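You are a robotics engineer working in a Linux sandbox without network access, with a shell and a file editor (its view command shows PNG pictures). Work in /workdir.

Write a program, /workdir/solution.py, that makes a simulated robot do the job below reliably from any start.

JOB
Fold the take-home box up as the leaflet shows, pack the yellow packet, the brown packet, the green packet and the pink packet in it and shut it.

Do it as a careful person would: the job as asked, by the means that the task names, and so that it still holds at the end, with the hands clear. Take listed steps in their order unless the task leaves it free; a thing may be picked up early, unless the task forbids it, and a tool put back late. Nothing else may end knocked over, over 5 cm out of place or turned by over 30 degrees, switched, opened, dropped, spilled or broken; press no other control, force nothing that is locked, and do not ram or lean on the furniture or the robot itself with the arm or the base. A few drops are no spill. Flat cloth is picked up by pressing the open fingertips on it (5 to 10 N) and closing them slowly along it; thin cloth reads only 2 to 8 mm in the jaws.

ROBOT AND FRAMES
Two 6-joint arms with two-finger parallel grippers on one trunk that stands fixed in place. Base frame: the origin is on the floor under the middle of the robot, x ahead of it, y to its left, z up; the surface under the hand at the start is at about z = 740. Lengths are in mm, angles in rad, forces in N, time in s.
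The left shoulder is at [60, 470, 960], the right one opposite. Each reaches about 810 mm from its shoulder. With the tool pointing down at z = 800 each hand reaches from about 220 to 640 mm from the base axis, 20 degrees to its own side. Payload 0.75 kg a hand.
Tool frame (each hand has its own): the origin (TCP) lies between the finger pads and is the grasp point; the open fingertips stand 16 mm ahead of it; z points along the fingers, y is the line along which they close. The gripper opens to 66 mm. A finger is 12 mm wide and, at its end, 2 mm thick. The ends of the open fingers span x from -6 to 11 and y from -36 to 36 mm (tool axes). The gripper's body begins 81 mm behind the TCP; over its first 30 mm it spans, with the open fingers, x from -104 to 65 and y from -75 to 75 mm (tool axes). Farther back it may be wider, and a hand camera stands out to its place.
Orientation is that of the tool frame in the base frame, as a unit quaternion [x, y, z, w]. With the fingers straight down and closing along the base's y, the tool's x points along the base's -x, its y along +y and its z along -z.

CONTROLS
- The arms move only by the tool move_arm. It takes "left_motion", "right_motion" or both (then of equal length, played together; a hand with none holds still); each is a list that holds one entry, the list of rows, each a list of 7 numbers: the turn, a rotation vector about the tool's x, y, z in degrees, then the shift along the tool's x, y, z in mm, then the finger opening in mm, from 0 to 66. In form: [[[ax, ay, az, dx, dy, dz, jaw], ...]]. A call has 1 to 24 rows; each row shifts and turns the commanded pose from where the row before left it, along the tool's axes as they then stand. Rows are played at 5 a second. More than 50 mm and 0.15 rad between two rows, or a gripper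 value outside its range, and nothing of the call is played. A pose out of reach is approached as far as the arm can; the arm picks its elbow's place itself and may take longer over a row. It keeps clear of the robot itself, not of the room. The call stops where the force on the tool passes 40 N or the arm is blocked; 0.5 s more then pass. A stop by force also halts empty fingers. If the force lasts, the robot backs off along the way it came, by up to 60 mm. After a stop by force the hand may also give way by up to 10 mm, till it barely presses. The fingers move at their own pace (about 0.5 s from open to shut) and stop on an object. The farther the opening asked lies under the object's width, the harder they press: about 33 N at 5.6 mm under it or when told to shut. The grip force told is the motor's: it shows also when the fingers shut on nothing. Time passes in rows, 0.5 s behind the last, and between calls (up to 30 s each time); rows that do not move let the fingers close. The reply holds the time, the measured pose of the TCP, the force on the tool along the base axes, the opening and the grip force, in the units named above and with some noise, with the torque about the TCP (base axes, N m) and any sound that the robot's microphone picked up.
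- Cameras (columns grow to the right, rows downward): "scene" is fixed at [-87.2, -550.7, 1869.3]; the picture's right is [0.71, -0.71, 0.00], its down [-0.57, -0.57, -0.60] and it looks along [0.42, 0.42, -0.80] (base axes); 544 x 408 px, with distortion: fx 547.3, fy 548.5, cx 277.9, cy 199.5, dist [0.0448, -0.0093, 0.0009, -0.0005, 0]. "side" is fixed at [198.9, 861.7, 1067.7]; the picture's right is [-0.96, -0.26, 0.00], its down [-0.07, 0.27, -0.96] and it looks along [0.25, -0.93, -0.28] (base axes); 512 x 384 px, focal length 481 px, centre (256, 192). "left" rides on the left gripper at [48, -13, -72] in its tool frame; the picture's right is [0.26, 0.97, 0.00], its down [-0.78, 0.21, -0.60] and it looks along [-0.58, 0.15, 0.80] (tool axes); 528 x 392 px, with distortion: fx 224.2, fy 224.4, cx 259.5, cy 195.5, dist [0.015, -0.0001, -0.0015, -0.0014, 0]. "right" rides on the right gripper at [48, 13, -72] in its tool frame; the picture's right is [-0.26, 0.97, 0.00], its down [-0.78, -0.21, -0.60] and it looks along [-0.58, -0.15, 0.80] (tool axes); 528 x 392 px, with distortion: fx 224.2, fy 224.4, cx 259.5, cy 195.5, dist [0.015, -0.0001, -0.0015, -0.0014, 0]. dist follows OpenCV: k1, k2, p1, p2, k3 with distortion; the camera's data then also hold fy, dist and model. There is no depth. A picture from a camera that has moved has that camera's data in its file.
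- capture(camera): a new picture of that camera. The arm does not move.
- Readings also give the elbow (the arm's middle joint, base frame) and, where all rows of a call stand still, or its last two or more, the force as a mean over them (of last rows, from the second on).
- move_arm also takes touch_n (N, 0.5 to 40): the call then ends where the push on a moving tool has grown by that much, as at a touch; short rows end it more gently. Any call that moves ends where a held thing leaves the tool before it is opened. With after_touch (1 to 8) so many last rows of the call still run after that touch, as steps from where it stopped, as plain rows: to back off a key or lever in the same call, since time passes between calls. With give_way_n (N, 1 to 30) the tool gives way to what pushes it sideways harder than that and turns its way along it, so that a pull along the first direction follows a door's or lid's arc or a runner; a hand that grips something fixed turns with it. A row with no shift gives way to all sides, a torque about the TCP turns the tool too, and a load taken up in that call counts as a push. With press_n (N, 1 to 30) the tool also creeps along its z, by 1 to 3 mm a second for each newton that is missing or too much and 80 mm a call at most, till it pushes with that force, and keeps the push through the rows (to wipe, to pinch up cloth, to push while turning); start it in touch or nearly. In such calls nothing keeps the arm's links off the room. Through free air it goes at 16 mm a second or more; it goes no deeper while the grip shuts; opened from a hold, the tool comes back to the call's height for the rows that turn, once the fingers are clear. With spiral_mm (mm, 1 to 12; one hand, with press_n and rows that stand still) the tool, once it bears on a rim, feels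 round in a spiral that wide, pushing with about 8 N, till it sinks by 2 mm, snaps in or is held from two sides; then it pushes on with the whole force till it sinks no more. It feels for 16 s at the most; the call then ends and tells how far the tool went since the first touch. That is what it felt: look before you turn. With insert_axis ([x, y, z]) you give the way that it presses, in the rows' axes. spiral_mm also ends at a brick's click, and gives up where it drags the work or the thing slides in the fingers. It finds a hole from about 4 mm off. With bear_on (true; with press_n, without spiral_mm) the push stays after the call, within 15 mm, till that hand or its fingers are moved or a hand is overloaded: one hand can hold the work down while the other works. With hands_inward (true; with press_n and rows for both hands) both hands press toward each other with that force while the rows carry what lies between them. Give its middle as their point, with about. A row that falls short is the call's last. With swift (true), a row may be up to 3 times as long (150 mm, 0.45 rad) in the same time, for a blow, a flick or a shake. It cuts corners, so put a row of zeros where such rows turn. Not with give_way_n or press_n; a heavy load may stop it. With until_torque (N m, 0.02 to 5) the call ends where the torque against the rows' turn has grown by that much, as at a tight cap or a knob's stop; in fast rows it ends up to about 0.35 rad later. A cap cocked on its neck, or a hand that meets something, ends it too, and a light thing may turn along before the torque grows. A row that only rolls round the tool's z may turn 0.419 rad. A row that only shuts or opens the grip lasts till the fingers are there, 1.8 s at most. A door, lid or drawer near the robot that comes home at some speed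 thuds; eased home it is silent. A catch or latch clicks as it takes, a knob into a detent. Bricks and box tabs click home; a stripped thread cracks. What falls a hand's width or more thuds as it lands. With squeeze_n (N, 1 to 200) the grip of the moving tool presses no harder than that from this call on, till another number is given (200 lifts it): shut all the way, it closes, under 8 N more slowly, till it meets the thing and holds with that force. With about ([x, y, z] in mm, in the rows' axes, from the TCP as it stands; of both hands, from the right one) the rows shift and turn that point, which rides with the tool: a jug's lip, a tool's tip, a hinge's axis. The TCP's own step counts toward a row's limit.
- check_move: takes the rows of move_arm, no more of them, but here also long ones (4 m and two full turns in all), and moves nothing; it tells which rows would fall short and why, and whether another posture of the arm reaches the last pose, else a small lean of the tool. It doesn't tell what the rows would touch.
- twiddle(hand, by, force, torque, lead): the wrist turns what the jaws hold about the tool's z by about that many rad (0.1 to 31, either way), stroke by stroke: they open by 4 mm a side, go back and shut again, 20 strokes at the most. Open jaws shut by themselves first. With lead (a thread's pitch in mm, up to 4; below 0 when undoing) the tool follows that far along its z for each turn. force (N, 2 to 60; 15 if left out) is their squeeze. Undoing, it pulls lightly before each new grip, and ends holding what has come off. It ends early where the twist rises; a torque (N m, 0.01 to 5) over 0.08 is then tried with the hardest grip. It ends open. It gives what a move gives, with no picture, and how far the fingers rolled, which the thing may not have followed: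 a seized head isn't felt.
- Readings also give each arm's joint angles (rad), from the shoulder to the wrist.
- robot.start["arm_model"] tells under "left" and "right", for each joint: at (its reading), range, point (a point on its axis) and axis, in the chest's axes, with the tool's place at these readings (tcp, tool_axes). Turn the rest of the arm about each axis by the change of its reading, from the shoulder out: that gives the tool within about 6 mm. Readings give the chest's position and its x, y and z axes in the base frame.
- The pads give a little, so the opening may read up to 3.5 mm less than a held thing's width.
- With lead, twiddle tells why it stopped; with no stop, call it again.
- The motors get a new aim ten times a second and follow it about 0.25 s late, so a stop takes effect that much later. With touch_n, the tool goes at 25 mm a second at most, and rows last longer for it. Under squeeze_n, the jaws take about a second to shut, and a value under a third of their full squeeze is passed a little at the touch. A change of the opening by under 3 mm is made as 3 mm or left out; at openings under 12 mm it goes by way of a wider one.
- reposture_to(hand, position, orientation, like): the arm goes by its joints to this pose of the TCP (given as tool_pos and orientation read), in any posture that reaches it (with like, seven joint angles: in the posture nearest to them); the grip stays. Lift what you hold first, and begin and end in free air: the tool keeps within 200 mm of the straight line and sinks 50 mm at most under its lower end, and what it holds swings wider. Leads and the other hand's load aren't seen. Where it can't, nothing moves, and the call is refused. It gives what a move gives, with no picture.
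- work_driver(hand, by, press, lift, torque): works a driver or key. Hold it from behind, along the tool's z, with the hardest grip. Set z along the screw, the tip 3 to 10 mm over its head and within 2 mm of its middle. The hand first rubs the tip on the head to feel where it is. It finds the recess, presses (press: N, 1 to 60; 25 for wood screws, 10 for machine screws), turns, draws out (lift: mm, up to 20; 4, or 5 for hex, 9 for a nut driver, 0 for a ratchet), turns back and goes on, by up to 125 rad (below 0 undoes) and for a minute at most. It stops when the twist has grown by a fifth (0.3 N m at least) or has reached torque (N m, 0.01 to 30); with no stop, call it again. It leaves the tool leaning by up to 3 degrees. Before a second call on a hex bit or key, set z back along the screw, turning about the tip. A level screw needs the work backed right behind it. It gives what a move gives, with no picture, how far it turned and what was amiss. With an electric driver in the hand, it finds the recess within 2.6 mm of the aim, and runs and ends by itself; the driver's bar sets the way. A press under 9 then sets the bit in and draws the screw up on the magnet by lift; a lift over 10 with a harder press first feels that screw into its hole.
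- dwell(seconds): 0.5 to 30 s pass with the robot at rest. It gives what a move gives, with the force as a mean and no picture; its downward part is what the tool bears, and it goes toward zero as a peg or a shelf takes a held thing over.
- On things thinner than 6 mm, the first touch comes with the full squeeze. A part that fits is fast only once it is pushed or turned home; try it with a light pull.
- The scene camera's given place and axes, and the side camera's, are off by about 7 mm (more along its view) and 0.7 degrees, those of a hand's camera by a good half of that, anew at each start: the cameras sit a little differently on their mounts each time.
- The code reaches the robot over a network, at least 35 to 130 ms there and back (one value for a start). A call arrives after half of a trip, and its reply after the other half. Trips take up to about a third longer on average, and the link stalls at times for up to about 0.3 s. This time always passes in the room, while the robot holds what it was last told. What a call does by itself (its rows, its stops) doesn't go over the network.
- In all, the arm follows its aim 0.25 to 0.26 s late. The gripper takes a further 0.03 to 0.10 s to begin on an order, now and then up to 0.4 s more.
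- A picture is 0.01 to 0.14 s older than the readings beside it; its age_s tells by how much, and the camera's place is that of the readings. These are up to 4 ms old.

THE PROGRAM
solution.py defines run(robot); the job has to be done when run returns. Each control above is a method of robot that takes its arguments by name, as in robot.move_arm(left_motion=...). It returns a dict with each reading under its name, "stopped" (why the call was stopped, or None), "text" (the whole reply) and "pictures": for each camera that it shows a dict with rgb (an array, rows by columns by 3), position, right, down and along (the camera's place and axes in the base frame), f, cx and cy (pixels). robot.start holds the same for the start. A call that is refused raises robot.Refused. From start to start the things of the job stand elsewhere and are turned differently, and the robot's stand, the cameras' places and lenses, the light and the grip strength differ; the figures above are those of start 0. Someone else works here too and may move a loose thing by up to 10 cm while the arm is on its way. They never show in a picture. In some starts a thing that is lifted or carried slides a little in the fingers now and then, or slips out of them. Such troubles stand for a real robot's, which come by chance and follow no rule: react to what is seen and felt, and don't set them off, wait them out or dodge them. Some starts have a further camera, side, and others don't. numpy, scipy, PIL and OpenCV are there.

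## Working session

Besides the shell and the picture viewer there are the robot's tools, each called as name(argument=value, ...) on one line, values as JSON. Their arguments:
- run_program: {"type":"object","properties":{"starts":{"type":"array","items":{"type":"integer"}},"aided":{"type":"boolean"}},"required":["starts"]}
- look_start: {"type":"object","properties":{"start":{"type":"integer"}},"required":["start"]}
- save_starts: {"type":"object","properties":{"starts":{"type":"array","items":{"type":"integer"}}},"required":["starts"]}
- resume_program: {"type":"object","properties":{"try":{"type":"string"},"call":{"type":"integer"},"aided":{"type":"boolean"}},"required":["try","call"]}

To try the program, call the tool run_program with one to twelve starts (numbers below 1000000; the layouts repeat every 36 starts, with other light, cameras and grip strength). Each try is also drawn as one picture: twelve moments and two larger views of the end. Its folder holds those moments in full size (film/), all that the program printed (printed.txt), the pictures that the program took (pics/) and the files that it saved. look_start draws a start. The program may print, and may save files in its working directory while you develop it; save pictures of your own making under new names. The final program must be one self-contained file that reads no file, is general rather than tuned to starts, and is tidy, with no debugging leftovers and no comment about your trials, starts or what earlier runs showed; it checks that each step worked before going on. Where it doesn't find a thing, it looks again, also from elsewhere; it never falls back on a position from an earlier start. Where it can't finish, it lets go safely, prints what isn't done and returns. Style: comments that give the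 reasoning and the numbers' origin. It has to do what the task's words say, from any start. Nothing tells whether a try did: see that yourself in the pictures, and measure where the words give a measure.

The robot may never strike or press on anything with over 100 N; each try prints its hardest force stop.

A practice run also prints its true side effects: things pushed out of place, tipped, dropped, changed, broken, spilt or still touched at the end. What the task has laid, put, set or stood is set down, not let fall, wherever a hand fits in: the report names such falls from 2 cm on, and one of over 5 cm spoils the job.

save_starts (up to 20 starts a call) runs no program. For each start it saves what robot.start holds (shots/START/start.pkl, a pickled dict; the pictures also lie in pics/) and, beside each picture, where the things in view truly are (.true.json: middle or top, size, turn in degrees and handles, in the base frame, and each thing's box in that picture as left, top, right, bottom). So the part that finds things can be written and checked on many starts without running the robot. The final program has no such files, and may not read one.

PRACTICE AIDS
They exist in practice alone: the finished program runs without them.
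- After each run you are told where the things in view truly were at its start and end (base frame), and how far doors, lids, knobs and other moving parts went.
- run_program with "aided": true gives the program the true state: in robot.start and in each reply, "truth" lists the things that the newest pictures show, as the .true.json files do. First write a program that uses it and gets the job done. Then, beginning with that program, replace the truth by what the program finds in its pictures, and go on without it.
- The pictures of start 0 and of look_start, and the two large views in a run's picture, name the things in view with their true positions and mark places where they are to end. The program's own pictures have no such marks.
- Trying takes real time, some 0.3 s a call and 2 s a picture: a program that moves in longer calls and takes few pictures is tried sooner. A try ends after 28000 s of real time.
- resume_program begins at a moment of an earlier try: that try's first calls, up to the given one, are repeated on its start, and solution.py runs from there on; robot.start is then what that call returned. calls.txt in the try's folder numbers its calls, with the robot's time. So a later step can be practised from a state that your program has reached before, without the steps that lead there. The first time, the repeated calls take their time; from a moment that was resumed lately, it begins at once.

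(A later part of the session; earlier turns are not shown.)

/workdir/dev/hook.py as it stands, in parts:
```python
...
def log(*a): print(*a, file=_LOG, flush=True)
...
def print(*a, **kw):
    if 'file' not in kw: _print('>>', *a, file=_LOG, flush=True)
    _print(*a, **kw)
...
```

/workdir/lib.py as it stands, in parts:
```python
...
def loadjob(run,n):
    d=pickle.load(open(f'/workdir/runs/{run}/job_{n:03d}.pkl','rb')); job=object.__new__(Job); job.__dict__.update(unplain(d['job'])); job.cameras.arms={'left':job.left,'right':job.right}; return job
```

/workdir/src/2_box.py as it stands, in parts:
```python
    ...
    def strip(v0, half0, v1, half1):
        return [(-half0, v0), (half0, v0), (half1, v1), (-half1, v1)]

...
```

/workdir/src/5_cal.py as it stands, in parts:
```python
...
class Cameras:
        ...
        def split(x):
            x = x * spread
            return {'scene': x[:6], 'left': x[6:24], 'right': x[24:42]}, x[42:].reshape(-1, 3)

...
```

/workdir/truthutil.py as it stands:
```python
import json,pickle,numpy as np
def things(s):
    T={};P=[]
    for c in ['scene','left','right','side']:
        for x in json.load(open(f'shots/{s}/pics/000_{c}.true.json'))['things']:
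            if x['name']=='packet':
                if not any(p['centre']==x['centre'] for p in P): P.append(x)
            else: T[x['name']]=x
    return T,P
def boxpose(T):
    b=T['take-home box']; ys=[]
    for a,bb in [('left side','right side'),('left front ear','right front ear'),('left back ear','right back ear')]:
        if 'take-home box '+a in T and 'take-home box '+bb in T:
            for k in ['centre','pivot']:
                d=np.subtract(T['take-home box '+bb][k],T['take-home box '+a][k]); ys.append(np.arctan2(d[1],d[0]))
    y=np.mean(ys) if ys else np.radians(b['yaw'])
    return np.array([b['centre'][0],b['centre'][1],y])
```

```bash
cd /workdir && python3 lg.py 076_start117 | head -16 | cut -c1-150; python3 -c "
from lib import *
for n in sorted(glob.glob('runs/076_start117/job_*.pkl'))[1:8]:
    j=loadjob('076_start117',int(n[-7:-4])); print(n[-7:-4],{k:v.round().tolist() for k,v in j.packets.items()},j.box.pose)" | cut -c1-330; cat src/8_plan.py
```

```text
STEP call 0 t0 find the things 
  SURVEY [371.9 59.9 8.9] [-2.1 -4.1 -0.4] table [201 -334] leaflet [643 172 -9] {'yellow': '[308 -149 87]', 'brown': '[565 -12 101]', 'green': '[405 
STEP call 14 t20 move the green packet aside 
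  SLIP 27 Grasp(lean=10, skew=0, tilt=0, offset=0, opening=54)
STEP call 29 t53 move the yellow packet aside 
  SLIP 42 Grasp(lean=10, skew=0, tilt=0, offset=0, opening=54)
STEP call 44 t77 move the brown packet aside 
STEP call 50 t89 slide the blank into reach 
  LOOK 56 q=0.85 [372.0 58.7 9.0] err[-2.0 -5.3 -0.3] 
  LOOK 70 q=0.83 [386.7 2.0 6.9] err[-2.3 -5.0 -0.4] 
STEP call 70 t119 slide the blank into reach 
  LOOK 74 q=0.85 [386.2 1.7 7.0] err[-2.8 -5.3 -0.3] 
  LOOK 90 q=0.85 [396.8 -3.1 3.3] err[-3.2 -5.1 -0.4] 
STEP call 90 t145 calibrate the arms 
STEP call 100 t157 fold the near side up 
  LOOK 106 q=0.89 [395.5 -2.3 3.3] err[-4.5 -3.3 -0.2] 
014 {'yellow': [308.0, -149.0, 87.0], 'brown': [565.0, -12.0, 101.0], 'green': [405.0, -229.0, 101.0], 'pink': [544.0, -273.0, 162.0]} [371.88  59.85   8.88]
029 {'yellow': [308.0, -149.0, 87.0], 'brown': [565.0, -12.0, 101.0], 'green': [404.0, -232.0, 15.0], 'pink': [543.0, -272.0, 162.0]} [371.88  59.85   8.88]
044 {'yellow': [276.0, -220.0, 120.0], 'brown': [565.0, -12.0, 101.0], 'green': [407.0, -229.0, 14.0], 'pink': [543.0, -272.0, 162.0]} [371.88  59.85   8.88]
050 {'yellow': [276.0, -220.0, 120.0], 'brown': [564.0, 48.0, 101.0], 'green': [407.0, -229.0, 14.0], 'pink': [543.0, -272.0, 162.0]} [371.88  59.85   8.88]
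070 {'yellow': [276.0, -220.0, 120.0], 'brown': [564.0, 81.0, 101.0], 'green': [407.0, -229.0, 14.0], 'pink': [543.0, -272.0, 162.0]} [386.65   1.99   6.91]
090 {'yellow': [276.0, -220.0, 120.0], 'brown': [564.0, 81.0, 101.0], 'green': [407.0, -229.0, 14.0], 'pink': [543.0, -272.0, 162.0]} [396.79  -3.14   3.27]
100 {'yellow': [276.0, -220.0, 120.0], 'brown': [564.0, 81.0, 101.0], 'green': [407.0, -229.0, 14.0], 'pink': [543.0, -272.0, 162.0]} [395.51  -2.58   3.3 ]


# ---------------------------------------------------------------------------- planning grasps

GRASP_HEIGHT = 9.0                  # under the packet's middle: from its shoulders it would pop out
# The hand behind the fingers, from the robot's description and its pictures: for the finger
# rail, the camera and the bulky camera mount, the middle and half sizes in the tool's axes,
# counted from the fingertips.
HAND_BLOCKS = np.array([[(0, 0, -110), (24, 75, 14)], [(48, 0, -92), (17, 29, 18)],
                        [(-64, 0, -138), (44, 23, 23)]])
HAND_CORNERS = (HAND_BLOCKS[:, None, 0] + HAND_BLOCKS[:, None, 1] * np.array(
    [(x, y, z) for x in (-1, 1) for y in (-1, 1) for z in (-1, 1)])).reshape(-1, 3)


def hand_gap(aim, points):
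    """About how far the hand stays from the nearest of the points (in the room)."""
    local = (points - aim.tip) @ aim.axes
    x, out, up = local[:, 0], abs(local[:, 1]) - aim.jaw / 2, -local[:, 2]
    fingers = np.max([-up, up - 97, -6 - 0.4 * up - x, x - 5 - 0.25 * up, -out, out - 1.5 - 0.42 * up], axis=0)
    blocks = (abs(local[:, None] - HAND_BLOCKS[:, 0]) - HAND_BLOCKS[:, 1]).max(-1)
    table = (HAND_CORNERS @ aim.axes.T + aim.tip)[:, 2].min() - TABLE
    return min(fingers.min(initial=table), blocks.min(initial=table))


def packet_surface(pose):
    """A packet as an obstacle: a little slimmer than it is, as a finger may nudge its flank."""
    return Place(*pose).world([(x, y, z) for x in range(-68, 69, 8) for y, z in
                               ((-13, 10), (-11, 20), (-6, 24), (6, 24), (11, 20), (13, 10))])


def box_rims(box):
    turns, shifts = box.frames()
    points = np.einsum('mij,mj->mi', turns[MARK_PANEL], MARK_AT) + shifts[MARK_PANEL]
    return points[points[:, 2] > TABLE + 8]


# How a packet is taken: the hand's lean along it, the jaws' skew to it and their tilt about it
# (shutting turns the packet square), how far from its middle, towards the hand, and the opening.
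Grasp = namedtuple('Grasp', 'lean skew tilt offset opening')


def awkwardness(grasp):
    """How many mm of room for the fingers it is worth giving up to avoid such a grasp."""
    return (grasp.lean / 4 + abs(grasp.skew) + 2 * abs(grasp.tilt) + 1.5 * grasp.offset + 54 - grasp.opening) / 8


GRASPS = sorted(itertools.starmap(Grasp, itertools.product(
    (10, 20, 30, 38, 45), (0, -12, 12, -24, 24, -34, 34), (0, -14, 14), (0, 24), (54, 41))), key=awkwardness)


def grasp_aim(pose, end, grasp, jaw, floor=0.0):
    """The aim (in the room) at a packet, with the hand leaning to the one or the other end."""
    place = Place(*pose[:2], pose[2] + end)
    return Aim(place.world(vec(grasp.offset, 0, floor + GRASP_HEIGHT)),
               place.axes @ turn(U, grasp.tilt) @ leaning(grasp.lean, grasp.skew), jaw)


def descent_gap(aim, obstacles):
    near = obstacles[np.linalg.norm(obstacles - aim.tip, axis=1) < 280]
    return min(hand_gap(aim._replace(tip=aim.tip + UP * h), near) for h in (0, 15, 40, 80))


def roll(arm, aim):
    """About how far the wrist is turned from the middle of its range."""
    return wrap(heading(aim.axes[:, 1]) - 90 - heading(aim.tip - arm.pivot[0]))


def stretch(arm, aim):
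    """How far out from the shoulder the wrist is, which lies 216 mm behind the fingertips."""
    return norm((aim.tip - 216 * aim.axes[:, 2] - arm.pivot[0])[:2])


def can_reach(arm, aim):
    """Whether the arm gets to the aim with some play left in its joints."""
    if stretch(arm, aim) > 600:         # beyond this the shoulder is at its stop
        return False
    joints, miss = arm.posture(aim)
    return miss < 1 and joints[4] > 0.12 and abs(joints[5]) < 2.95


def ways_to_take(arm, pose, obstacles, plain=False):
    """For each lean the best grasp and its aim, the best of them first. 8 mm are room enough."""
    best = {}
    for grasp, end in itertools.product(GRASPS, (0, 180)):
        needed = best.get(grasp.lean, (-99,))[0] + awkwardness(grasp) + 0.01
        if needed > 8 or plain and (grasp.offset or grasp.tilt or abs(grasp.skew) > 24 or grasp.lean > 38):
            continue
        aim = grasp_aim(pose, end, grasp, grasp.opening + abs(grasp.skew) / 3)
        gap = min(descent_gap(aim, obstacles), 8)
        worth = gap - max(stretch(arm, aim) - 555, 0) / 15      # stretched, the arm is less steady
        if gap > 1 and worth > needed and can_reach(arm, aim):
            best[grasp.lean] = worth - awkwardness(grasp), grasp, aim
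    return [way[1:] for way in sorted(best.values(), key=lambda way: -way[0])]


def way_to_put(arm, grasp, take, pose, obstacles, floor=0.0):
    """The aim at which a packet that was taken so is set down with the least turning, or None."""
    aims = [grasp_aim(pose, end, grasp._replace(skew=0, tilt=0), 37.0, floor) for end in (0, 180)]
    for aim in sorted(aims, key=lambda aim: abs(roll(arm, aim) - roll(arm, take))):
        # In the box a finger may brush a wall, which gives way.
        if descent_gap(aim, obstacles) > (-4 if floor else 1) and can_reach(arm, aim):
            return aim
    return None


class Plan:
    """The free room on the table, as a map of distances from what is in the way."""
    CELL = 4.0
    CORNER = vec(150, -520)

    def __init__(self, shapes):
        free = np.ones((200, 200), np.uint8)
        for shape in shapes:
            cells = (np.asarray(shape)[:, :2] - self.CORNER) / self.CELL
            cv2.fillConvexPoly(free, cv2.convexHull(np.int32(np.round(cells))), 0)
        self.distance = np.minimum(cv2.distanceTransform(free, cv2.DIST_L2, 5), 999) * self.CELL

    def room(self, poses, half=58.0):
        """For packets at these poses, the gap between so much of their length and anything else."""
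        poses = np.atleast_2d(poses)
        yaw = np.radians(poses[:, 2])
        spine = poses[:, None, :2] + np.linspace(-half, half, 7)[:, None] * np.c_[np.cos(yaw), np.sin(yaw)][:, None]
        return sample(self.distance, (spine - self.CORNER) / self.CELL).min(1) - 17


def rectangle(place, u0, u1, v0, v1):
    return place.world([(u, v, 0) for u in (u0, u1) for v in (v0, v1)])


def work_space(*poses):
    """What has to be free of packets: the blank's way through these poses, and room for the
    hands at the last one."""
    way = [Box(*(a + (b - a) * t)).outlines() for a, b in zip(poses, poses[1:]) for t in np.linspace(0, 1, 6)]
    swept = [np.vstack(pair) for a, b in zip(way, way[1:]) for pair in zip(a, b)]
    return swept + [rectangle(Place(*poses[-1]), *room)
                    for room in ((-158, 158, -135, 340), (-90, 110, -165, 0), (-25, 25, -200, 0))]


def halfway(pose, goal):
    """Where the left hand leaves a blank that it has fetched into the right one's reach: hardly
    turned, and with its middle (at v = 68) in line with the goal."""
    return vec(goal[0] + 68 * np.sin(np.radians(pose[2])), min(pose[1], goal[1] + 70), pose[2])


def parking_places(shapes, movers, others, table, leaflet, shoulder):
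    """Poses in which the first of the packets to be moved lies on the table, out of the way, and
    leaves places for the later ones. The handiest come first."""
    near, end = table
    off_table = Plan([rectangle(ROOM, 0, near + 2, -600, 600), rectangle(ROOM, 0, 1000, -600, end + 2)])
    fixed = Plan(shapes + [rectangle(Place(*leaflet), -10, 400, -LEAFLET_HALF - 10, LEAFLET_HALF + 10)])
    poses = np.array(list(itertools.product(range(220, 720, 8), range(-430, 100, 6), range(0, 180, 15))), float)
    # Each gap should be roomy, and has to be above nothing. A crimped end may overhang.
    gaps = np.array([fixed.room(poses), off_table.room(poses, 36), off_table.room(poses) + 22])
    # The hand reaches farther where it can lean back along the packet.
    out = poses[:, :2] - shoulder[:2]
    spare = 560 + 115 * np.cos(np.radians(heading(out.T) - poses[:, 2])) ** 2 - np.linalg.norm(out, axis=1)
    fit = (gaps > 0).all(0) & (spare > 0)
    poses = poses[fit]
    plain_cost = (np.maximum([[12], [12], [34]] - gaps, 0).sum(0) + 0.1 * np.maximum(40 - spare, 0))[fit]

    def options(source, lying, count):
        packets = Plan([packet_points(pose) for pose in lying])
        their_fingers = Plan([rectangle(Place(*pose), -14, 14, -30, 30) for pose in lying])
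        gaps = np.array([packets.room(poses) - 3, packets.room(poses, 12) - 15, their_fingers.room(poses)])
        cost = plain_cost + np.maximum(12 - gaps, 0).sum(0) + 0.01 * np.linalg.norm((poses - source)[:, :2], axis=1)
        cost[(gaps <= 0).any(0)] = np.inf
        for _ in range(count):      # the best ones that differ clearly
            if not np.isfinite(cost).any():
                return
            yield cost.min(), (pose := poses[cost.argmin()])
            cost[np.linalg.norm((poses - pose)[:, :2], axis=1) + abs(wrap(poses[:, 2] - pose[2], 180)) < 32] = np.inf

    plans = [(0.0, [])]
    for k, source in enumerate(movers):
        plans = sorted(((cost + more, placed + [pose]) for cost, placed in plans
                        for more, pose in options(source, placed + movers[k + 1:] + others, 8 if k else 50)),
                       key=lambda plan: plan[0])[:50]
    return [vec(*pose) for pose in dict.fromkeys(tuple(placed[0]) for _, placed in plans)]
```

```bash
cd /workdir && grep -h PACKET runs/076_start117/log.txt | sed -n 5,9p | cut -c1-220; cat > t33.py <<'EOF'
import re,glob,sys,numpy as np
n=0
for f in sorted(sum([glob.glob(f'runs/{b}_*/log.txt') for b in sys.argv[1:]],[])):
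    n+=1; step=''; last={}; trouble=False
    for l in open(f):
        if l.startswith('STEP'): step=l.strip()[5:]; last={}
        m=re.search(r'PACKET\D*\d*\s*(\w+)\s*(?:\S+\s+)?\[(\S+) (\S+) (\S+)\]',l)
        if m and ('aside' in step or 'pack the' in step):
            c=m[1]; p=np.array([float(x) for x in m.groups()[1:]])
            if c in last and np.hypot(*(p-last[c])[:2])>15: print(f.split('/')[1],step[:48],c,last[c],p)
            last[c]=p
print(n)
EOF
python3 t33.py 07[0-6] | head -40
```

```text
  PACKET 17 green [404 -229 101] 0.94 err[-5 -3 -0] z12 tilt0
  PACKET 17 yellow [307 -143 90] 0.14 err[-4 3 3] z14 tilt5
  PACKET 17 brown [559 -81 71] 0.12 err[-9 -74 -30] z12 tilt0
  PACKET 17 green [404 -229 101] 0.94 err[-5 -3 -0] z12 tilt0
  PACKET 17 pink [543 -272 162] 0.89 err[-8 -3 -1] z12 tilt0
070_start26 call 14 t18 move the green packet aside | T[354  yellow [ 327. -139.   94.] [ 330. -183.  148.]
070_start26 call 29 t47 move the brown packet aside | T[354  pink [ 557. -190.   95.] [ 554. -212.   87.]
070_start26 call 44 t71 move the yellow packet aside | T[354 brown [ 459. -216.   17.] [ 439. -225.   16.]
070_start26 call 44 t71 move the yellow packet aside | T[354 green [ 391. -432.  150.] [ 406. -302.   40.]
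070_start26 call 44 t71 move the yellow packet aside | T[354 pink [ 555. -189.   94.] [ 603. -136.    2.]
070_start27 call 29 t45 move the green packet aside | T[489  yellow [350. -45.  55.] [339. -63.  52.]
070_start27 call 45 t73 move the yellow packet aside | T[489 brown [ 505. -236.   -3.] [ 606. -100.   17.]
070_start27 call 490 t747 pack the yellow packet | T[391 -78 brown [ 505. -239.   -1.] [ 375. -389.   60.]
070_start27 call 490 t747 pack the yellow packet | T[391 -78 green [ 583. -178.   -1.] [413.  -3. 120.]
070_start27 call 490 t747 pack the yellow packet | T[391 -78 pink [ 777. -110.   10.] [457.  80.  80.]
070_start27 call 490 t747 pack the yellow packet | T[391 -78 brown [ 375. -389.   60.] [ 505. -242.   -2.]
070_start27 call 490 t747 pack the yellow packet | T[391 -78 green [413.  -3. 120.] [ 583. -177.    3.]
070_start27 call 490 t747 pack the yellow packet | T[391 -78 pink [457.  80.  80.] [637. -96.  16.]
070_start27 call 513 t780 pack the brown packet | T[391 -78  pink [668. -93.   1.] [ 635. -100.   14.]
070_start28 call 14 t18 move the green packet aside | T[422  yellow [ 350. -272.  121.] [ 508. -332.   60.]
070_start28 call 413 t662 pack the yellow packet | T[387 -78 pink [523. -46.  60.] [ 501. -352.   77.]
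070_start28 call 413 t662 pack the yellow packet | T[387 -78 pink [ 501. -352.   77.] [ 680. -224.   31.]
070_start29 call 14 t18 move the green packet aside | T[417  green [ 512. -126.    0.] [ 496. -139.    1.]
070_start29 call 14 t18 move the green packet aside | T[417  yellow [ 351. -259.  109.] [ 365. -246.   -5.]
070_start29 call 14 t18 move the green packet aside | T[417  brown [ 770. -204.   83.] [ 594. -200.    7.]
070_start29 call 14 t18 move the green packet aside | T[417  pink [ 568. -227.   32.] [ 545. -228.   34.]
070_start29 call 14 t18 move the green packet aside | T[417  yellow [ 365. -246.   -5.] [ 411. -415.  110.]
070_start29 call 14 t18 move the green packet aside | T[417  brown [ 594. -200.    7.] [ 709. -201.   88.]
070_start29 call 14 t18 move the green packet aside | T[417  green [ 499. -135.    0.] [ 454. -148.    0.]
070_start29 call 14 t18 move the green packet aside | T[417  yellow [ 411. -415.  110.] [ 446. -345.  120.]
070_start29 call 14 t18 move the green packet aside | T[417  brown [ 709. -201.   88.] [ 621. -217.   89.]
070_start29 call 14 t18 move the green packet aside | T[417  pink [ 548. -225.   35.] [ 517. -222.   38.]
070_start29 call 14 t18 move the green packet aside | T[417  yellow [ 446. -345.  120.] [ 332. -289.  113.]
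070_start29 call 14 t18 move the green packet aside | T[417  brown [ 621. -217.   89.] [ 707. -205.   88.]
070_start29 call 14 t18 move the green packet aside | T[417  green [ 454. -148.    0.] [ 495. -140.    0.]
070_start29 call 14 t18 move the green packet aside | T[417  pink [ 517. -222.   38.] [ 546. -230.   35.]
070_start29 call 14 t18 move the green packet aside | T[417  green [ 495. -140.    0.] [ 512. -125.    0.]
070_start29 call 14 t18 move the green packet aside | T[417  yellow [ 332. -289.  113.] [ 365. -284.  101.]
070_start29 call 14 t18 move the green packet aside | T[417  brown [ 707. -205.   88.] [ 769. -189.   83.]
070_start29 call 14 t18 move the green packet aside | T[417  pink [ 546. -230.   35.] [ 567. -226.   32.]
070_start29 call 14 t18 move the green packet aside | T[417  green [ 512. -125.    0.] [ 496. -139.    1.]
070_start29 call 14 t18 move the green packet aside | T[417  yellow [ 365. -284.  101.] [ 288. -278.   51.]
070_start29 call 14 t18 move the green packet aside | T[417  brown [ 769. -189.   83.] [ 609. -304.   60.]
070_start29 call 14 t18 move the green packet aside | T[417  pink [ 567. -226.   32.] [ 544. -228.   35.]
070_start29 call 14 t18 move the green packet aside | T[417  yellow [ 288. -278.   51.] [ 456. -460.  140.]Traceback (most recent call last):
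  File "/workdir/t33.py", line 10, in <module>
    if c in last and np.hypot(*(p-last[c])[:2])>15: print(f.split('/')[1],step[:48],c,last[c],p)
                                                    ~~~~~^^^^^^^^^^^^^^^^^^^^^^^^^^^^^^^^^^^^^^^
BrokenPipeError: [Errno 32] Broken pipe
```

```bash
cd /workdir && ls && wc -l src/* && cat b.sh && cat src/8_plan.py
```

```text
__pycache__
b.sh
dev
drag.pkl
e.py
e1.py
ed.py
good_075.py
lg.py
lib.py
mont.py
pics
runs
shots
sm.sh
solution.py
src
start0
t1.py
t10.py
t11.py
t12.py
t13.py
t14.py
t15.py
t16.py
t17.py
t18.py
t19.py
t2.py
t20.py
t21.py
t22.py
t23.py
t24.py
t25.py
t26.py
t27.py
t28.py
t29.py
t3.py
t30.py
t31.py
t32.py
t33.py
t4.py
t5.py
t6.py
t7.py
t8.py
t9.py
truthutil.py
v
    96 src/1_base.py
   143 src/2_box.py
   182 src/3_arm.py
   303 src/4_see.py
   121 src/5_cal.py
   156 src/6_things.py
   168 src/7_rig.py
   178 src/8_plan.py
   317 src/9a_table.py
   338 src/9b_fold.py
   328 src/9c_lid.py
  2330 total
#!/bin/bash
# dev build: sh b.sh "OVERRIDE=True,STOP='pack'"     clean build: sh b.sh clean
cd /workdir
if [ "$1" = clean ]; then cat src/*.py > solution.py; else { cat src/*.py; echo; echo "CFGTEXT = '''CFG.update(dict($1))''' "; cat dev/hook.py; } > solution.py; fi
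python3 -m py_compile solution.py && echo built


# ---------------------------------------------------------------------------- planning grasps

GRASP_HEIGHT = 9.0                  # under the packet's middle: from its shoulders it would pop out
# The hand behind the fingers, from the robot's description and its pictures: for the finger
# rail, the camera and the bulky camera mount, the middle and half sizes in the tool's axes,
# counted from the fingertips.
HAND_BLOCKS = np.array([[(0, 0, -110), (24, 75, 14)], [(48, 0, -92), (17, 29, 18)],
                        [(-64, 0, -138), (44, 23, 23)]])
HAND_CORNERS = (HAND_BLOCKS[:, None, 0] + HAND_BLOCKS[:, None, 1] * np.array(
    [(x, y, z) for x in (-1, 1) for y in (-1, 1) for z in (-1, 1)])).reshape(-1, 3)


def hand_gap(aim, points):
    """About how far the hand stays from the nearest of the points (in the room)."""
    local = (points - aim.tip) @ aim.axes
    x, out, up = local[:, 0], abs(local[:, 1]) - aim.jaw / 2, -local[:, 2]
    fingers = np.max([-up, up - 97, -6 - 0.4 * up - x, x - 5 - 0.25 * up, -out, out - 1.5 - 0.42 * up], axis=0)
    blocks = (abs(local[:, None] - HAND_BLOCKS[:, 0]) - HAND_BLOCKS[:, 1]).max(-1)
    table = (HAND_CORNERS @ aim.axes.T + aim.tip)[:, 2].min() - TABLE
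    return min(fingers.min(initial=table), blocks.min(initial=table))


def packet_surface(pose):
    """A packet as an obstacle: a little slimmer than it is, as a finger may nudge its flank."""
    return Place(*pose).world([(x, y, z) for x in range(-68, 69, 8) for y, z in
                               ((-13, 10), (-11, 20), (-6, 24), (6, 24), (11, 20), (13, 10))])


def box_rims(box):
    turns, shifts = box.frames()
    points = np.einsum('mij,mj->mi', turns[MARK_PANEL], MARK_AT) + shifts[MARK_PANEL]
    return points[points[:, 2] > TABLE + 8]


# How a packet is taken: the hand's lean along it, the jaws' skew to it and their tilt about it
# (shutting turns the packet square), how far from its middle, towards the hand, and the opening.
Grasp = namedtuple('Grasp', 'lean skew tilt offset opening')


def awkwardness(grasp):
    """How many mm of room for the fingers it is worth giving up to avoid such a grasp."""
    return (grasp.lean / 4 + abs(grasp.skew) + 2 * abs(grasp.tilt) + 1.5 * grasp.offset + 54 - grasp.opening) / 8


GRASPS = sorted(itertools.starmap(Grasp, itertools.product(
    (10, 20, 30, 38, 45), (0, -12, 12, -24, 24, -34, 34), (0, -14, 14), (0, 24), (54, 41))), key=awkwardness)


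def grasp_aim(pose, end, grasp, jaw, floor=0.0):
    """The aim (in the room) at a packet, with the hand leaning to the one or the other end."""
    place = Place(*pose[:2], pose[2] + end)
    return Aim(place.world(vec(grasp.offset, 0, floor + GRASP_HEIGHT)),
               place.axes @ turn(U, grasp.tilt) @ leaning(grasp.lean, grasp.skew), jaw)


def descent_gap(aim, obstacles):
    near = obstacles[np.linalg.norm(obstacles - aim.tip, axis=1) < 280]
    return min(hand_gap(aim._replace(tip=aim.tip + UP * h), near) for h in (0, 15, 40, 80))


def roll(arm, aim):
    """About how far the wrist is turned from the middle of its range."""
    return wrap(heading(aim.axes[:, 1]) - 90 - heading(aim.tip - arm.pivot[0]))


def stretch(arm, aim):
    """How far out from the shoulder the wrist is, which lies 216 mm behind the fingertips."""
    return norm((aim.tip - 216 * aim.axes[:, 2] - arm.pivot[0])[:2])


def can_reach(arm, aim):
    """Whether the arm gets to the aim with some play left in its joints."""
    if stretch(arm, aim) > 600:         # beyond this the shoulder is at its stop
        return False
    joints, miss = arm.posture(aim)
    return miss < 1 and joints[4] > 0.12 and abs(joints[5]) < 2.95


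def ways_to_take(arm, pose, obstacles, plain=False):
    """For each lean the best grasp and its aim, the best of them first. 8 mm are room enough."""
    best = {}
    for grasp, end in itertools.product(GRASPS, (0, 180)):
        needed = best.get(grasp.lean, (-99,))[0] + awkwardness(grasp) + 0.01
        if needed > 8 or plain and (grasp.offset or grasp.tilt or abs(grasp.skew) > 24 or grasp.lean > 38):
            continue
        aim = grasp_aim(pose, end, grasp, grasp.opening + abs(grasp.skew) / 3)
        gap = min(descent_gap(aim, obstacles), 8)
        worth = gap - max(stretch(arm, aim) - 555, 0) / 15      # stretched, the arm is less steady
        if gap > 1 and worth > needed and can_reach(arm, aim):
            best[grasp.lean] = worth - awkwardness(grasp), grasp, aim
    return [way[1:] for way in sorted(best.values(), key=lambda way: -way[0])]


def way_to_put(arm, grasp, take, pose, obstacles, floor=0.0):
    """The aim at which a packet that was taken so is set down with the least turning, or None."""
    aims = [grasp_aim(pose, end, grasp._replace(skew=0, tilt=0), 37.0, floor) for end in (0, 180)]
    for aim in sorted(aims, key=lambda aim: abs(roll(arm, aim) - roll(arm, take))):
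        # In the box a finger may brush a wall, which gives way.
        if descent_gap(aim, obstacles) > (-4 if floor else 1) and can_reach(arm, aim):
            return aim
    return None


class Plan:
    """The free room on the table, as a map of distances from what is in the way."""
    CELL = 4.0
    CORNER = vec(150, -520)

    def __init__(self, shapes):
        free = np.ones((200, 200), np.uint8)
        for shape in shapes:
            cells = (np.asarray(shape)[:, :2] - self.CORNER) / self.CELL
            cv2.fillConvexPoly(free, cv2.convexHull(np.int32(np.round(cells))), 0)
        self.distance = np.minimum(cv2.distanceTransform(free, cv2.DIST_L2, 5), 999) * self.CELL

    def room(self, poses, half=58.0):
        """For packets at these poses, the gap between so much of their length and anything else."""
        poses = np.atleast_2d(poses)
        yaw = np.radians(poses[:, 2])
        spine = poses[:, None, :2] + np.linspace(-half, half, 7)[:, None] * np.c_[np.cos(yaw), np.sin(yaw)][:, None]
        return sample(self.distance, (spine - self.CORNER) / self.CELL).min(1) - 17


def rectangle(place, u0, u1, v0, v1):
    return place.world([(u, v, 0) for u in (u0, u1) for v in (v0, v1)])


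def work_space(*poses):
    """What has to be free of packets: the blank's way through these poses, and room for the
    hands at the last one."""
    way = [Box(*(a + (b - a) * t)).outlines() for a, b in zip(poses, poses[1:]) for t in np.linspace(0, 1, 6)]
    swept = [np.vstack(pair) for a, b in zip(way, way[1:]) for pair in zip(a, b)]
    return swept + [rectangle(Place(*poses[-1]), *room)
                    for room in ((-158, 158, -135, 340), (-90, 110, -165, 0), (-25, 25, -200, 0))]


def halfway(pose, goal):
    """Where the left hand leaves a blank that it has fetched into the right one's reach: hardly
    turned, and with its middle (at v = 68) in line with the goal."""
    return vec(goal[0] + 68 * np.sin(np.radians(pose[2])), min(pose[1], goal[1] + 70), pose[2])


def parking_places(shapes, movers, others, table, leaflet, shoulder):
    """Poses in which the first of the packets to be moved lies on the table, out of the way, and
    leaves places for the later ones. The handiest come first."""
    near, end = table
    off_table = Plan([rectangle(ROOM, 0, near + 2, -600, 600), rectangle(ROOM, 0, 1000, -600, end + 2)])
    fixed = Plan(shapes + [rectangle(Place(*leaflet), -10, 400, -LEAFLET_HALF - 10, LEAFLET_HALF + 10)])
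    poses = np.array(list(itertools.product(range(220, 720, 8), range(-430, 100, 6), range(0, 180, 15))), float)
    # Each gap should be roomy, and has to be above nothing. A crimped end may overhang.
    gaps = np.array([fixed.room(poses), off_table.room(poses, 36), off_table.room(poses) + 22])
    # The hand reaches farther where it can lean back along the packet.
    out = poses[:, :2] - shoulder[:2]
    spare = 560 + 115 * np.cos(np.radians(heading(out.T) - poses[:, 2])) ** 2 - np.linalg.norm(out, axis=1)
    fit = (gaps > 0).all(0) & (spare > 0)
    poses = poses[fit]
    plain_cost = (np.maximum([[12], [12], [34]] - gaps, 0).sum(0) + 0.1 * np.maximum(40 - spare, 0))[fit]

    def options(source, lying, count):
        packets = Plan([packet_points(pose) for pose in lying])
        their_fingers = Plan([rectangle(Place(*pose), -14, 14, -30, 30) for pose in lying])
        gaps = np.array([packets.room(poses) - 3, packets.room(poses, 12) - 15, their_fingers.room(poses)])
        cost = plain_cost + np.maximum(12 - gaps, 0).sum(0) + 0.01 * np.linalg.norm((poses - source)[:, :2], axis=1)
        cost[(gaps <= 0).any(0)] = np.inf
        for _ in range(count):      # the best ones that differ clearly
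            if not np.isfinite(cost).any():
                return
            yield cost.min(), (pose := poses[cost.argmin()])
            cost[np.linalg.norm((poses - pose)[:, :2], axis=1) + abs(wrap(poses[:, 2] - pose[2], 180)) < 32] = np.inf

    plans = [(0.0, [])]
    for k, source in enumerate(movers):
        plans = sorted(((cost + more, placed + [pose]) for cost, placed in plans
                        for more, pose in options(source, placed + movers[k + 1:] + others, 8 if k else 50)),
                       key=lambda plan: plan[0])[:50]
    return [vec(*pose) for pose in dict.fromkeys(tuple(placed[0]) for _, placed in plans)]
```

```bash
cd /workdir && cat src/9a_table.py
```

```text
# --------------------------------------------------------------------------- getting ready

# Where the middle of the box's base is to lie. For the near side it is farther off, or the left
# hand would meet the robot's body. Both wrists reach all four ears only at the second place. For
# the lid the box is pulled to the right, so that the right hand can hold the lid down.
SIDE_PLACE, TRAY_PLACE, LID_PLACE = vec(402, 0, 0), vec(378, 0, 0), vec(388, -74, 0)
FETCH_BEYOND = 100.0                # at a greater y the blank is too far off for the right hand
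HUB = vec(490, -230)                # open table between the packets, the leaflet and the box
PRISED_AT = {'near side': vec(-135, 10, 0), 'near wing': vec(-121, 217, 0)}     # on their edges


class Bench(Rig):
    """The rig with what it knows of the table, and the handling of the packets."""

    def __init__(self, robot):
        super().__init__(robot)
        self.table = self.leaflet = None
        self.packets = {}           # the poses of those that lie on the table
        self.packed = []            # the colours of those in the box
        self.carrying = None        # the colour of the one in the right hand,
        self.grasp = self.taken = None          # how it is held, and the aim at which it was taken

    def stand_by(self, *arms):
        """Take hands up and aside, from where their cameras still watch the work."""
        aims = {self.left: viewing(leaning(35, 100), 380, 190, 380),
                self.right: viewing(leaning(30, -95), 420, -190, 330)}
        for arm in arms:
            self.rise(arm, 110)
        away = {arm: aims[arm] for arm in arms if norm(ROOM.world(aims[arm].tip) - arm.aim.tip) > 15}
        if away:
            self.fly(away, ROOM)

    def hover(self, arm, lean, v, distance):
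        """Take a hand to where its camera sees a point of the box's middle line."""
        aim = viewing(leaning(lean, 90 if arm is self.left else -90), 0, v, distance)
        self.rise(arm, min(aim.tip[2], 75))
        if norm(self.box.world(aim.tip) - arm.aim.tip) > 8 or arm.jaw < OPEN:
            self.fly({arm: aim})

    def watch(self, arm, lean, v, distance, name=None):
        """Look at the box; from other places too, as long as the named crease stays in doubt."""
        for less, farther, higher in ((0, 0, 0), (15, 25, 50), (0, -35, 25)):
            self.hover(arm, lean - less, v + (farther if arm is self.left else -farther), distance + higher)
            self.look()
            if name not in self.doubts:
                return

    def find_blank(self):
        """Search the table for the flat blank, from one place after another."""
        for y in (200, 50, 350, -80):
            self.fly({self.left: viewing(across(0, 0), 420, y, 400),
                      self.right: viewing(leaning(20, -90), 470, -300, 370)}, ROOM)
            views = self.capture('scene', 'left', 'right')
            for view in views[:2]:
                box = Box(430, y - 70, 0)
                search_place(box, view, 198, 48)
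                self.cameras.places = [box.pose.copy()]
                if self.cameras.add(box, copy.copy(view), 2):
                    self.cameras.sightings.clear()
                    self.box = box
                    return views
        raise GiveUp("the flat box wasn't found")

    def calibrate(self, pairs, slack, views=()):
        """Sight the blank from pairs of aims (left, right), and solve for the calibration."""
        views = list(views)
        for left, right in pairs:
            aims = {arm: aim for arm, aim in ((self.left, left), (self.right, right)) if aim}
            self.fly(aims, ROOM)
            views += self.capture(*(arm.name for arm in aims))
        views += self.capture('scene')
        fitted = [view.camera for view in views if self.cameras.add(self.box, view, slack)]
        for arm in (self.left, self.right):
            if fitted.count(arm.name) < 2:
                raise Trouble(f"the {arm.name} hand's camera didn't see the flat box well")
            if arm.name not in self.cameras.corners:
                self.cameras.find_fingertips([view for view in views if view.camera == arm.name])
        self.box.pose = self.cameras.solve()
        for view in views:
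            self.cameras.locate(view)
        return views

    def survey(self):
        """Find the blank, calibrate on it, and find the table's edges, the leaflet and the packets."""
        views = self.find_blank()
        x, y = min(self.box.pose[0], 450), self.box.pose[1]
        views = self.calibrate(
            [(viewing(leaning(30, 100), x, y + 90, 310), viewing(across(0, 5), 430, min(y - 200, -150), 360)),
             (viewing(across(-15, 12), x, y + 140, 290), viewing(leaning(35, -100), x, y - 70, 310)),
             (viewing(leaning(10, 70), x, y + 200, 300), viewing(across(18, 12), x, y - 80, 290))], 11, views)
        self.table = find_table(views, self.box)
        self.leaflet = find_leaflet(views, self.box)
        self.spot_packets(views)

    def spot_packets(self, views, least=20):
        """Note the packets that are seen anew, or clearly seen to lie at least so far off."""
        for colour in COLOURS:
            if colour not in self.packed and colour != self.carrying:
                known = self.packets.get(colour)
                pose, share = find_packet(colour, views, known)
                if share > 0.4 if known is None else share > 0.6 and apart(pose, known) > least:
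                    self.packets[colour] = pose

    def look(self):
        super().look()
        self.spot_packets(self.views)

    def snags(self, pose, name, margin=0):
        """Whether the fingertip that is to prise a flap up would catch on the table's edge instead.
        It lands up to 14 mm from the flap, and blur makes the table seem up to 7 mm wider."""
        return -21 - margin < self.table[0] - Place(*pose).world(PRISED_AT[name])[0] < 5 + margin

    def fitting(self, place, name):
        """The first place from this one on at which the flap can be prised up."""
        return next(place + U * x for x in itertools.count() if not self.snags(place + U * x, name, 8))

    def obstacles(self, colour=None):
        others = [packet_surface(pose) for c, pose in self.packets.items() if c != colour]
        return np.vstack([leaflet_points(self.leaflet, range(0, 300, 15), 30), box_rims(self.box), *others])

    def travel(self, goal):
        """Take the right hand to an aim in the room, by way of the hub if things stand between."""
        arm, obstacles = self.right, self.obstacles(self.carrying)
        tall = obstacles[obstacles[:, 2] > min(arm.aim.tip[2], goal.tip[2]) - 18]

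        def gap(aim):
            swept = np.linalg.norm((tall - aim.tip)[:, :2], axis=1).min() - 70 if self.carrying else 99
            return min(hand_gap(aim, obstacles), swept)

        def lead(path, **options):
            # A turning hand tilts the packet, whose low end has to keep its height all the same.
            dips = [max(aim.tip[2] - self.load(*aim[:2])[:, 2].min() - GRASP_HEIGHT - 1, 0) if self.carrying else 0 for aim in path]
            self.play({arm: [aim._replace(tip=aim.tip + UP * dip) for aim, dip in zip(path, dips)]}, **options)

        path = arm.swing(goal)
        if min(map(gap, path)) < min(15, gap(arm.aim) - 2, gap(goal) - 2):
            hub = vec(*HUB, max(arm.aim.tip[2], goal.tip[2]))
            lead(arm.line(arm.aim, arm.aim._replace(tip=hub), 40), still=0)
            lead(arm.swing(goal._replace(tip=hub)), still=0)
            path = arm.line(arm.aim, goal, 40)
        lead(path, learn=True)

    def load(self, tip, axes, slip=NONE):
        """The carried packet's corners, after it has slid along, up and pitched in the fingers."""
        level = axes @ leaning(self.grasp.lean, 0).T
        return (PACKET @ turn(V, slip[2]).T + vec(slip[0] - self.grasp.offset, 0, slip[1] + PACKET_MIDDLE - GRASP_HEIGHT)) @ level.T + tip

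    def seek_packet(self, colour):
        """Look for a packet all over the table."""
        self.packets.pop(colour, None)
        self.stand_by(self.left, self.right)
        for aim in (None, viewing(leaning(20, -90), 450, -300, 370), viewing(across(0, 15), 560, -150, 370),
                    viewing(leaning(30, -130), 540, -20, 340), viewing(across(0, 0), 330, -200, 370)):
            if aim:
                self.fly({self.right: aim}, ROOM)
            self.spot_packets(self.capture('right', 'left', 'scene'))
            if colour in self.packets:
                return
        raise GiveUp(f"the {colour} packet wasn't found")

    def pick(self, colour, choose):
        """Pick a packet up. choose(pose) plans that: it gives the grasp and the aims for taking
        and for putting, or None. Returns the aim for putting, if there was such a plan."""
        arm = self.right
        # The packet is looked at from nearer and nearer, since it may be moved meanwhile.
        backs = [70, 0]
        for _ in range(7):
            plan = choose(self.packets[colour])
            if not plan:
                return None
            self.grasp, take, put = plan
            if not backs:
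                break
            self.rise(arm, 63 if norm((take.tip - arm.aim.tip)[:2]) < 60 else 110)
            self.travel(take._replace(tip=take.tip + UP * 50 - take.axes[:, 2] * backs[0], jaw=OPEN))
            views = self.capture('right')
            pose, share = find_packet(colour, views, self.packets[colour])
            off = apart(pose, self.packets[colour])
            self.spot_packets(views, 0)     # the fingers have to pass between it and its neighbours
            if share < (0.2 if off < 15 else 0.4):
                self.seek_packet(colour)
                backs = [70, 0]
            else:
                self.packets[colour] = pose
                backs = backs[1:] if off < 15 else [70, 0]
        else:
            raise Trouble(f"the {colour} packet doesn't keep still")
        self.travel(take._replace(tip=take.tip + UP * 30))
        self.play({arm: arm.line(arm.aim, take, 12)})
        # 5 N hold the 16 g packet safely and stay under what dents or cracks food.
        self.grip(arm, 0, still=5, squeeze_n=5)
        self.carrying, self.taken = colour, take._replace(jaw=0.0)
        self.check_grip()
        return put._replace(jaw=0.0)

    def bring(self, put):
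        """Carry the packet to above an aim: over other packets and, once it stands, the tray."""
        height = 74 if self.box['front wall'] > 5 else 48
        self.rise(self.right, height)
        self.check_grip()
        self.travel(put._replace(tip=vec(*put.tip[:2], TABLE + height)))
        self.check_grip()

    def set_down(self, put):
        """Lower the packet, allowing for how far it has slid along between the fingers."""
        arm, colour = self.right, self.carrying
        view, = self.capture('right')
        slip, share = fit_outline(lambda x: self.load(*arm.pose(), x), NONE, vec(4, 3, 6),
                                  [Outline(view, packet_votes(view, colour))])
        along = put.axes @ leaning(self.grasp.lean, 0)[0]
        lowest = put._replace(tip=put.tip + UP - along * slip[0] * (share[0] > 0.5))
        self.play({arm: arm.line(arm.aim, lowest._replace(tip=lowest.tip + UP * 30), 20)}, learn=True)
        self.play({arm: arm.line(arm.aim, lowest, 8)})
        self.check_grip()
        self.let_go()
        self.packets[colour] = vec(*(put.tip - along * self.grasp.offset)[:2], heading(along))

    def has_packet(self):
        return self.carrying and self.right.width > 18      # rolled on its side, it is 24 mm wide

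    def check_grip(self):
        if not self.has_packet():
            raise Trouble(f'the {self.carrying} packet is not in the hand')

    def let_go(self):
        """Open just enough to free the packet, as its neighbours may lie close, and lift the hand."""
        arm = self.right
        self.grip(arm, arm.width + 7, still=3, squeeze_n=200)
        self.carrying = None
        self.rise(arm, 80)

    def park(self, colours, shapes, needed):
        """Move one of these packets to a place outside the given shapes from which it can be
        packed; as long as needed(pose) says so, since someone else may move it first."""
        def choose(pose):
            obstacles = self.obstacles(colour)
            takes = ways_to_take(self.right, pose, obstacles) if colour not in colours or needed(pose) else []
            for place, (grasp, take) in itertools.product(places, takes):
                put = way_to_put(self.right, grasp, take, place, obstacles)
                if put:
                    return grasp, take, put
            return None

        # On a tight table it may take another order, or another packet has to make room first.
        # Failing that, any one that can be moved is.
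        orders = [colours[k:] + colours[:k] for k in range(len(colours))]
        orders += [[c, *colours] for c in self.packets if c not in colours] + [[c] for c in colours]
        for order in orders:
            colour = order[0]
            places = parking_places(shapes, [self.packets[c] for c in order],
                                    [pose for c, pose in self.packets.items() if c not in order],
                                    self.table, self.leaflet, self.right.pivot[0])
            if choose(self.packets[colour]):
                break
        else:
            raise Trouble(f'no way to move the {colours[0]} packet aside')
        self.stand_by(self.left)
        put = self.pick(colour, choose)
        if put:
            self.bring(put)
            self.set_down(put)

    def drag(self, goal):
        """Slide the blank under the shut fingertips, which grip card (0.55) better than it grips
        the table (0.45). It takes two hands, far apart, to turn it."""
        leans = {self.left: leaning(28, 105), self.right: leaning(35, -115)}
        self.stand_by(self.right)
        self.watch(self.left, 30, 60, 240)
        start, obstacles = self.box.pose, self.obstacles()

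        def stroke(arm, spots, end):
            for v in spots:
                first, last = (Aim(Place(*pose).world(V * v), leans[arm], 0) for pose in (start, end))
                if (descent_gap(first, obstacles) > 6 and first.tip[0] > self.table[0] + 20
                        and can_reach(arm, first) and can_reach(arm, last)):
                    return v, last.tip
            return None

        end = goal + UP * 0.15 * (goal - start)     # the fingertips creep, by about that much of a turn
        strokes = {self.left: stroke(self.left, (230, 190, 150), end),
                   self.right: stroke(self.right, (-108, -60, -20), end)}
        if start[1] > FETCH_BEYOND or not all(strokes.values()):
            end = halfway(start, goal)      # pulled from ahead of its middle, it trails truly
            strokes = {self.left: stroke(self.left, (-40, 0, 40, 80), end)}
        if not all(strokes.values()):
            raise GiveUp('the box lies out of reach')
        forces = {}
        for arm, (v, tip) in strokes.items():
            # Pushed away from its shoulder, a hand digs in by itself.
            outward = (tip - self.box.world(V * v)) @ unit((tip - arm.pivot[0]) * [1, 1, 0])
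            forces[arm] = np.interp(outward, [0, 20], [15, 9])
            self.hold(arm, 0, v, self.box.axes.T @ leans[arm], forces[arm])
            arm.holding = False
        self.box.pose = end.copy()
        for part in range(3):       # the later parts make up for what the soft arms lag
            ways = {arm: (tip - arm.pose()[0]) * [1, 1, 0] for arm, (_, tip) in strokes.items()}
            longest = max(map(norm, ways.values()))
            if longest < 4:
                break
            steps = np.linspace(0, 1, int(longest / 8) + 2)
            self.play({arm: [arm.aim._replace(tip=arm.aim.tip + way * t,
                                              push=arm.aim.push + 0.3 * forces[arm] * unit(way) * (part == 0))
                             for t in steps] for arm, way in ways.items()}, still=2)
        self.play({arm: self.raised(arm, 75) for arm in strokes}, still=0)
        self.stand_by(self.right)
        self.watch(self.left, 30, 60, 240)

    def fine_calibration(self):
        """Sight the blank once more from close by, with the wrists turned as in the work."""
        x, y = self.box.pose[:2]
        self.cameras.places.append(self.box.pose.copy())
        self.rise(self.right, 110)
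        self.calibrate([(viewing(across(-12, 15), x, y + 230, 210), viewing(leaning(35, -90), x, y - 20, 200)),
                        (viewing(leaning(5, 45), x, y + 170, 220), viewing(across(12, 10), x, y - 70, 200)),
                        (viewing(leaning(30, 90), x, y + 80, 200), viewing(leaning(5, -40), x, y - 140, 230))], 2)
```

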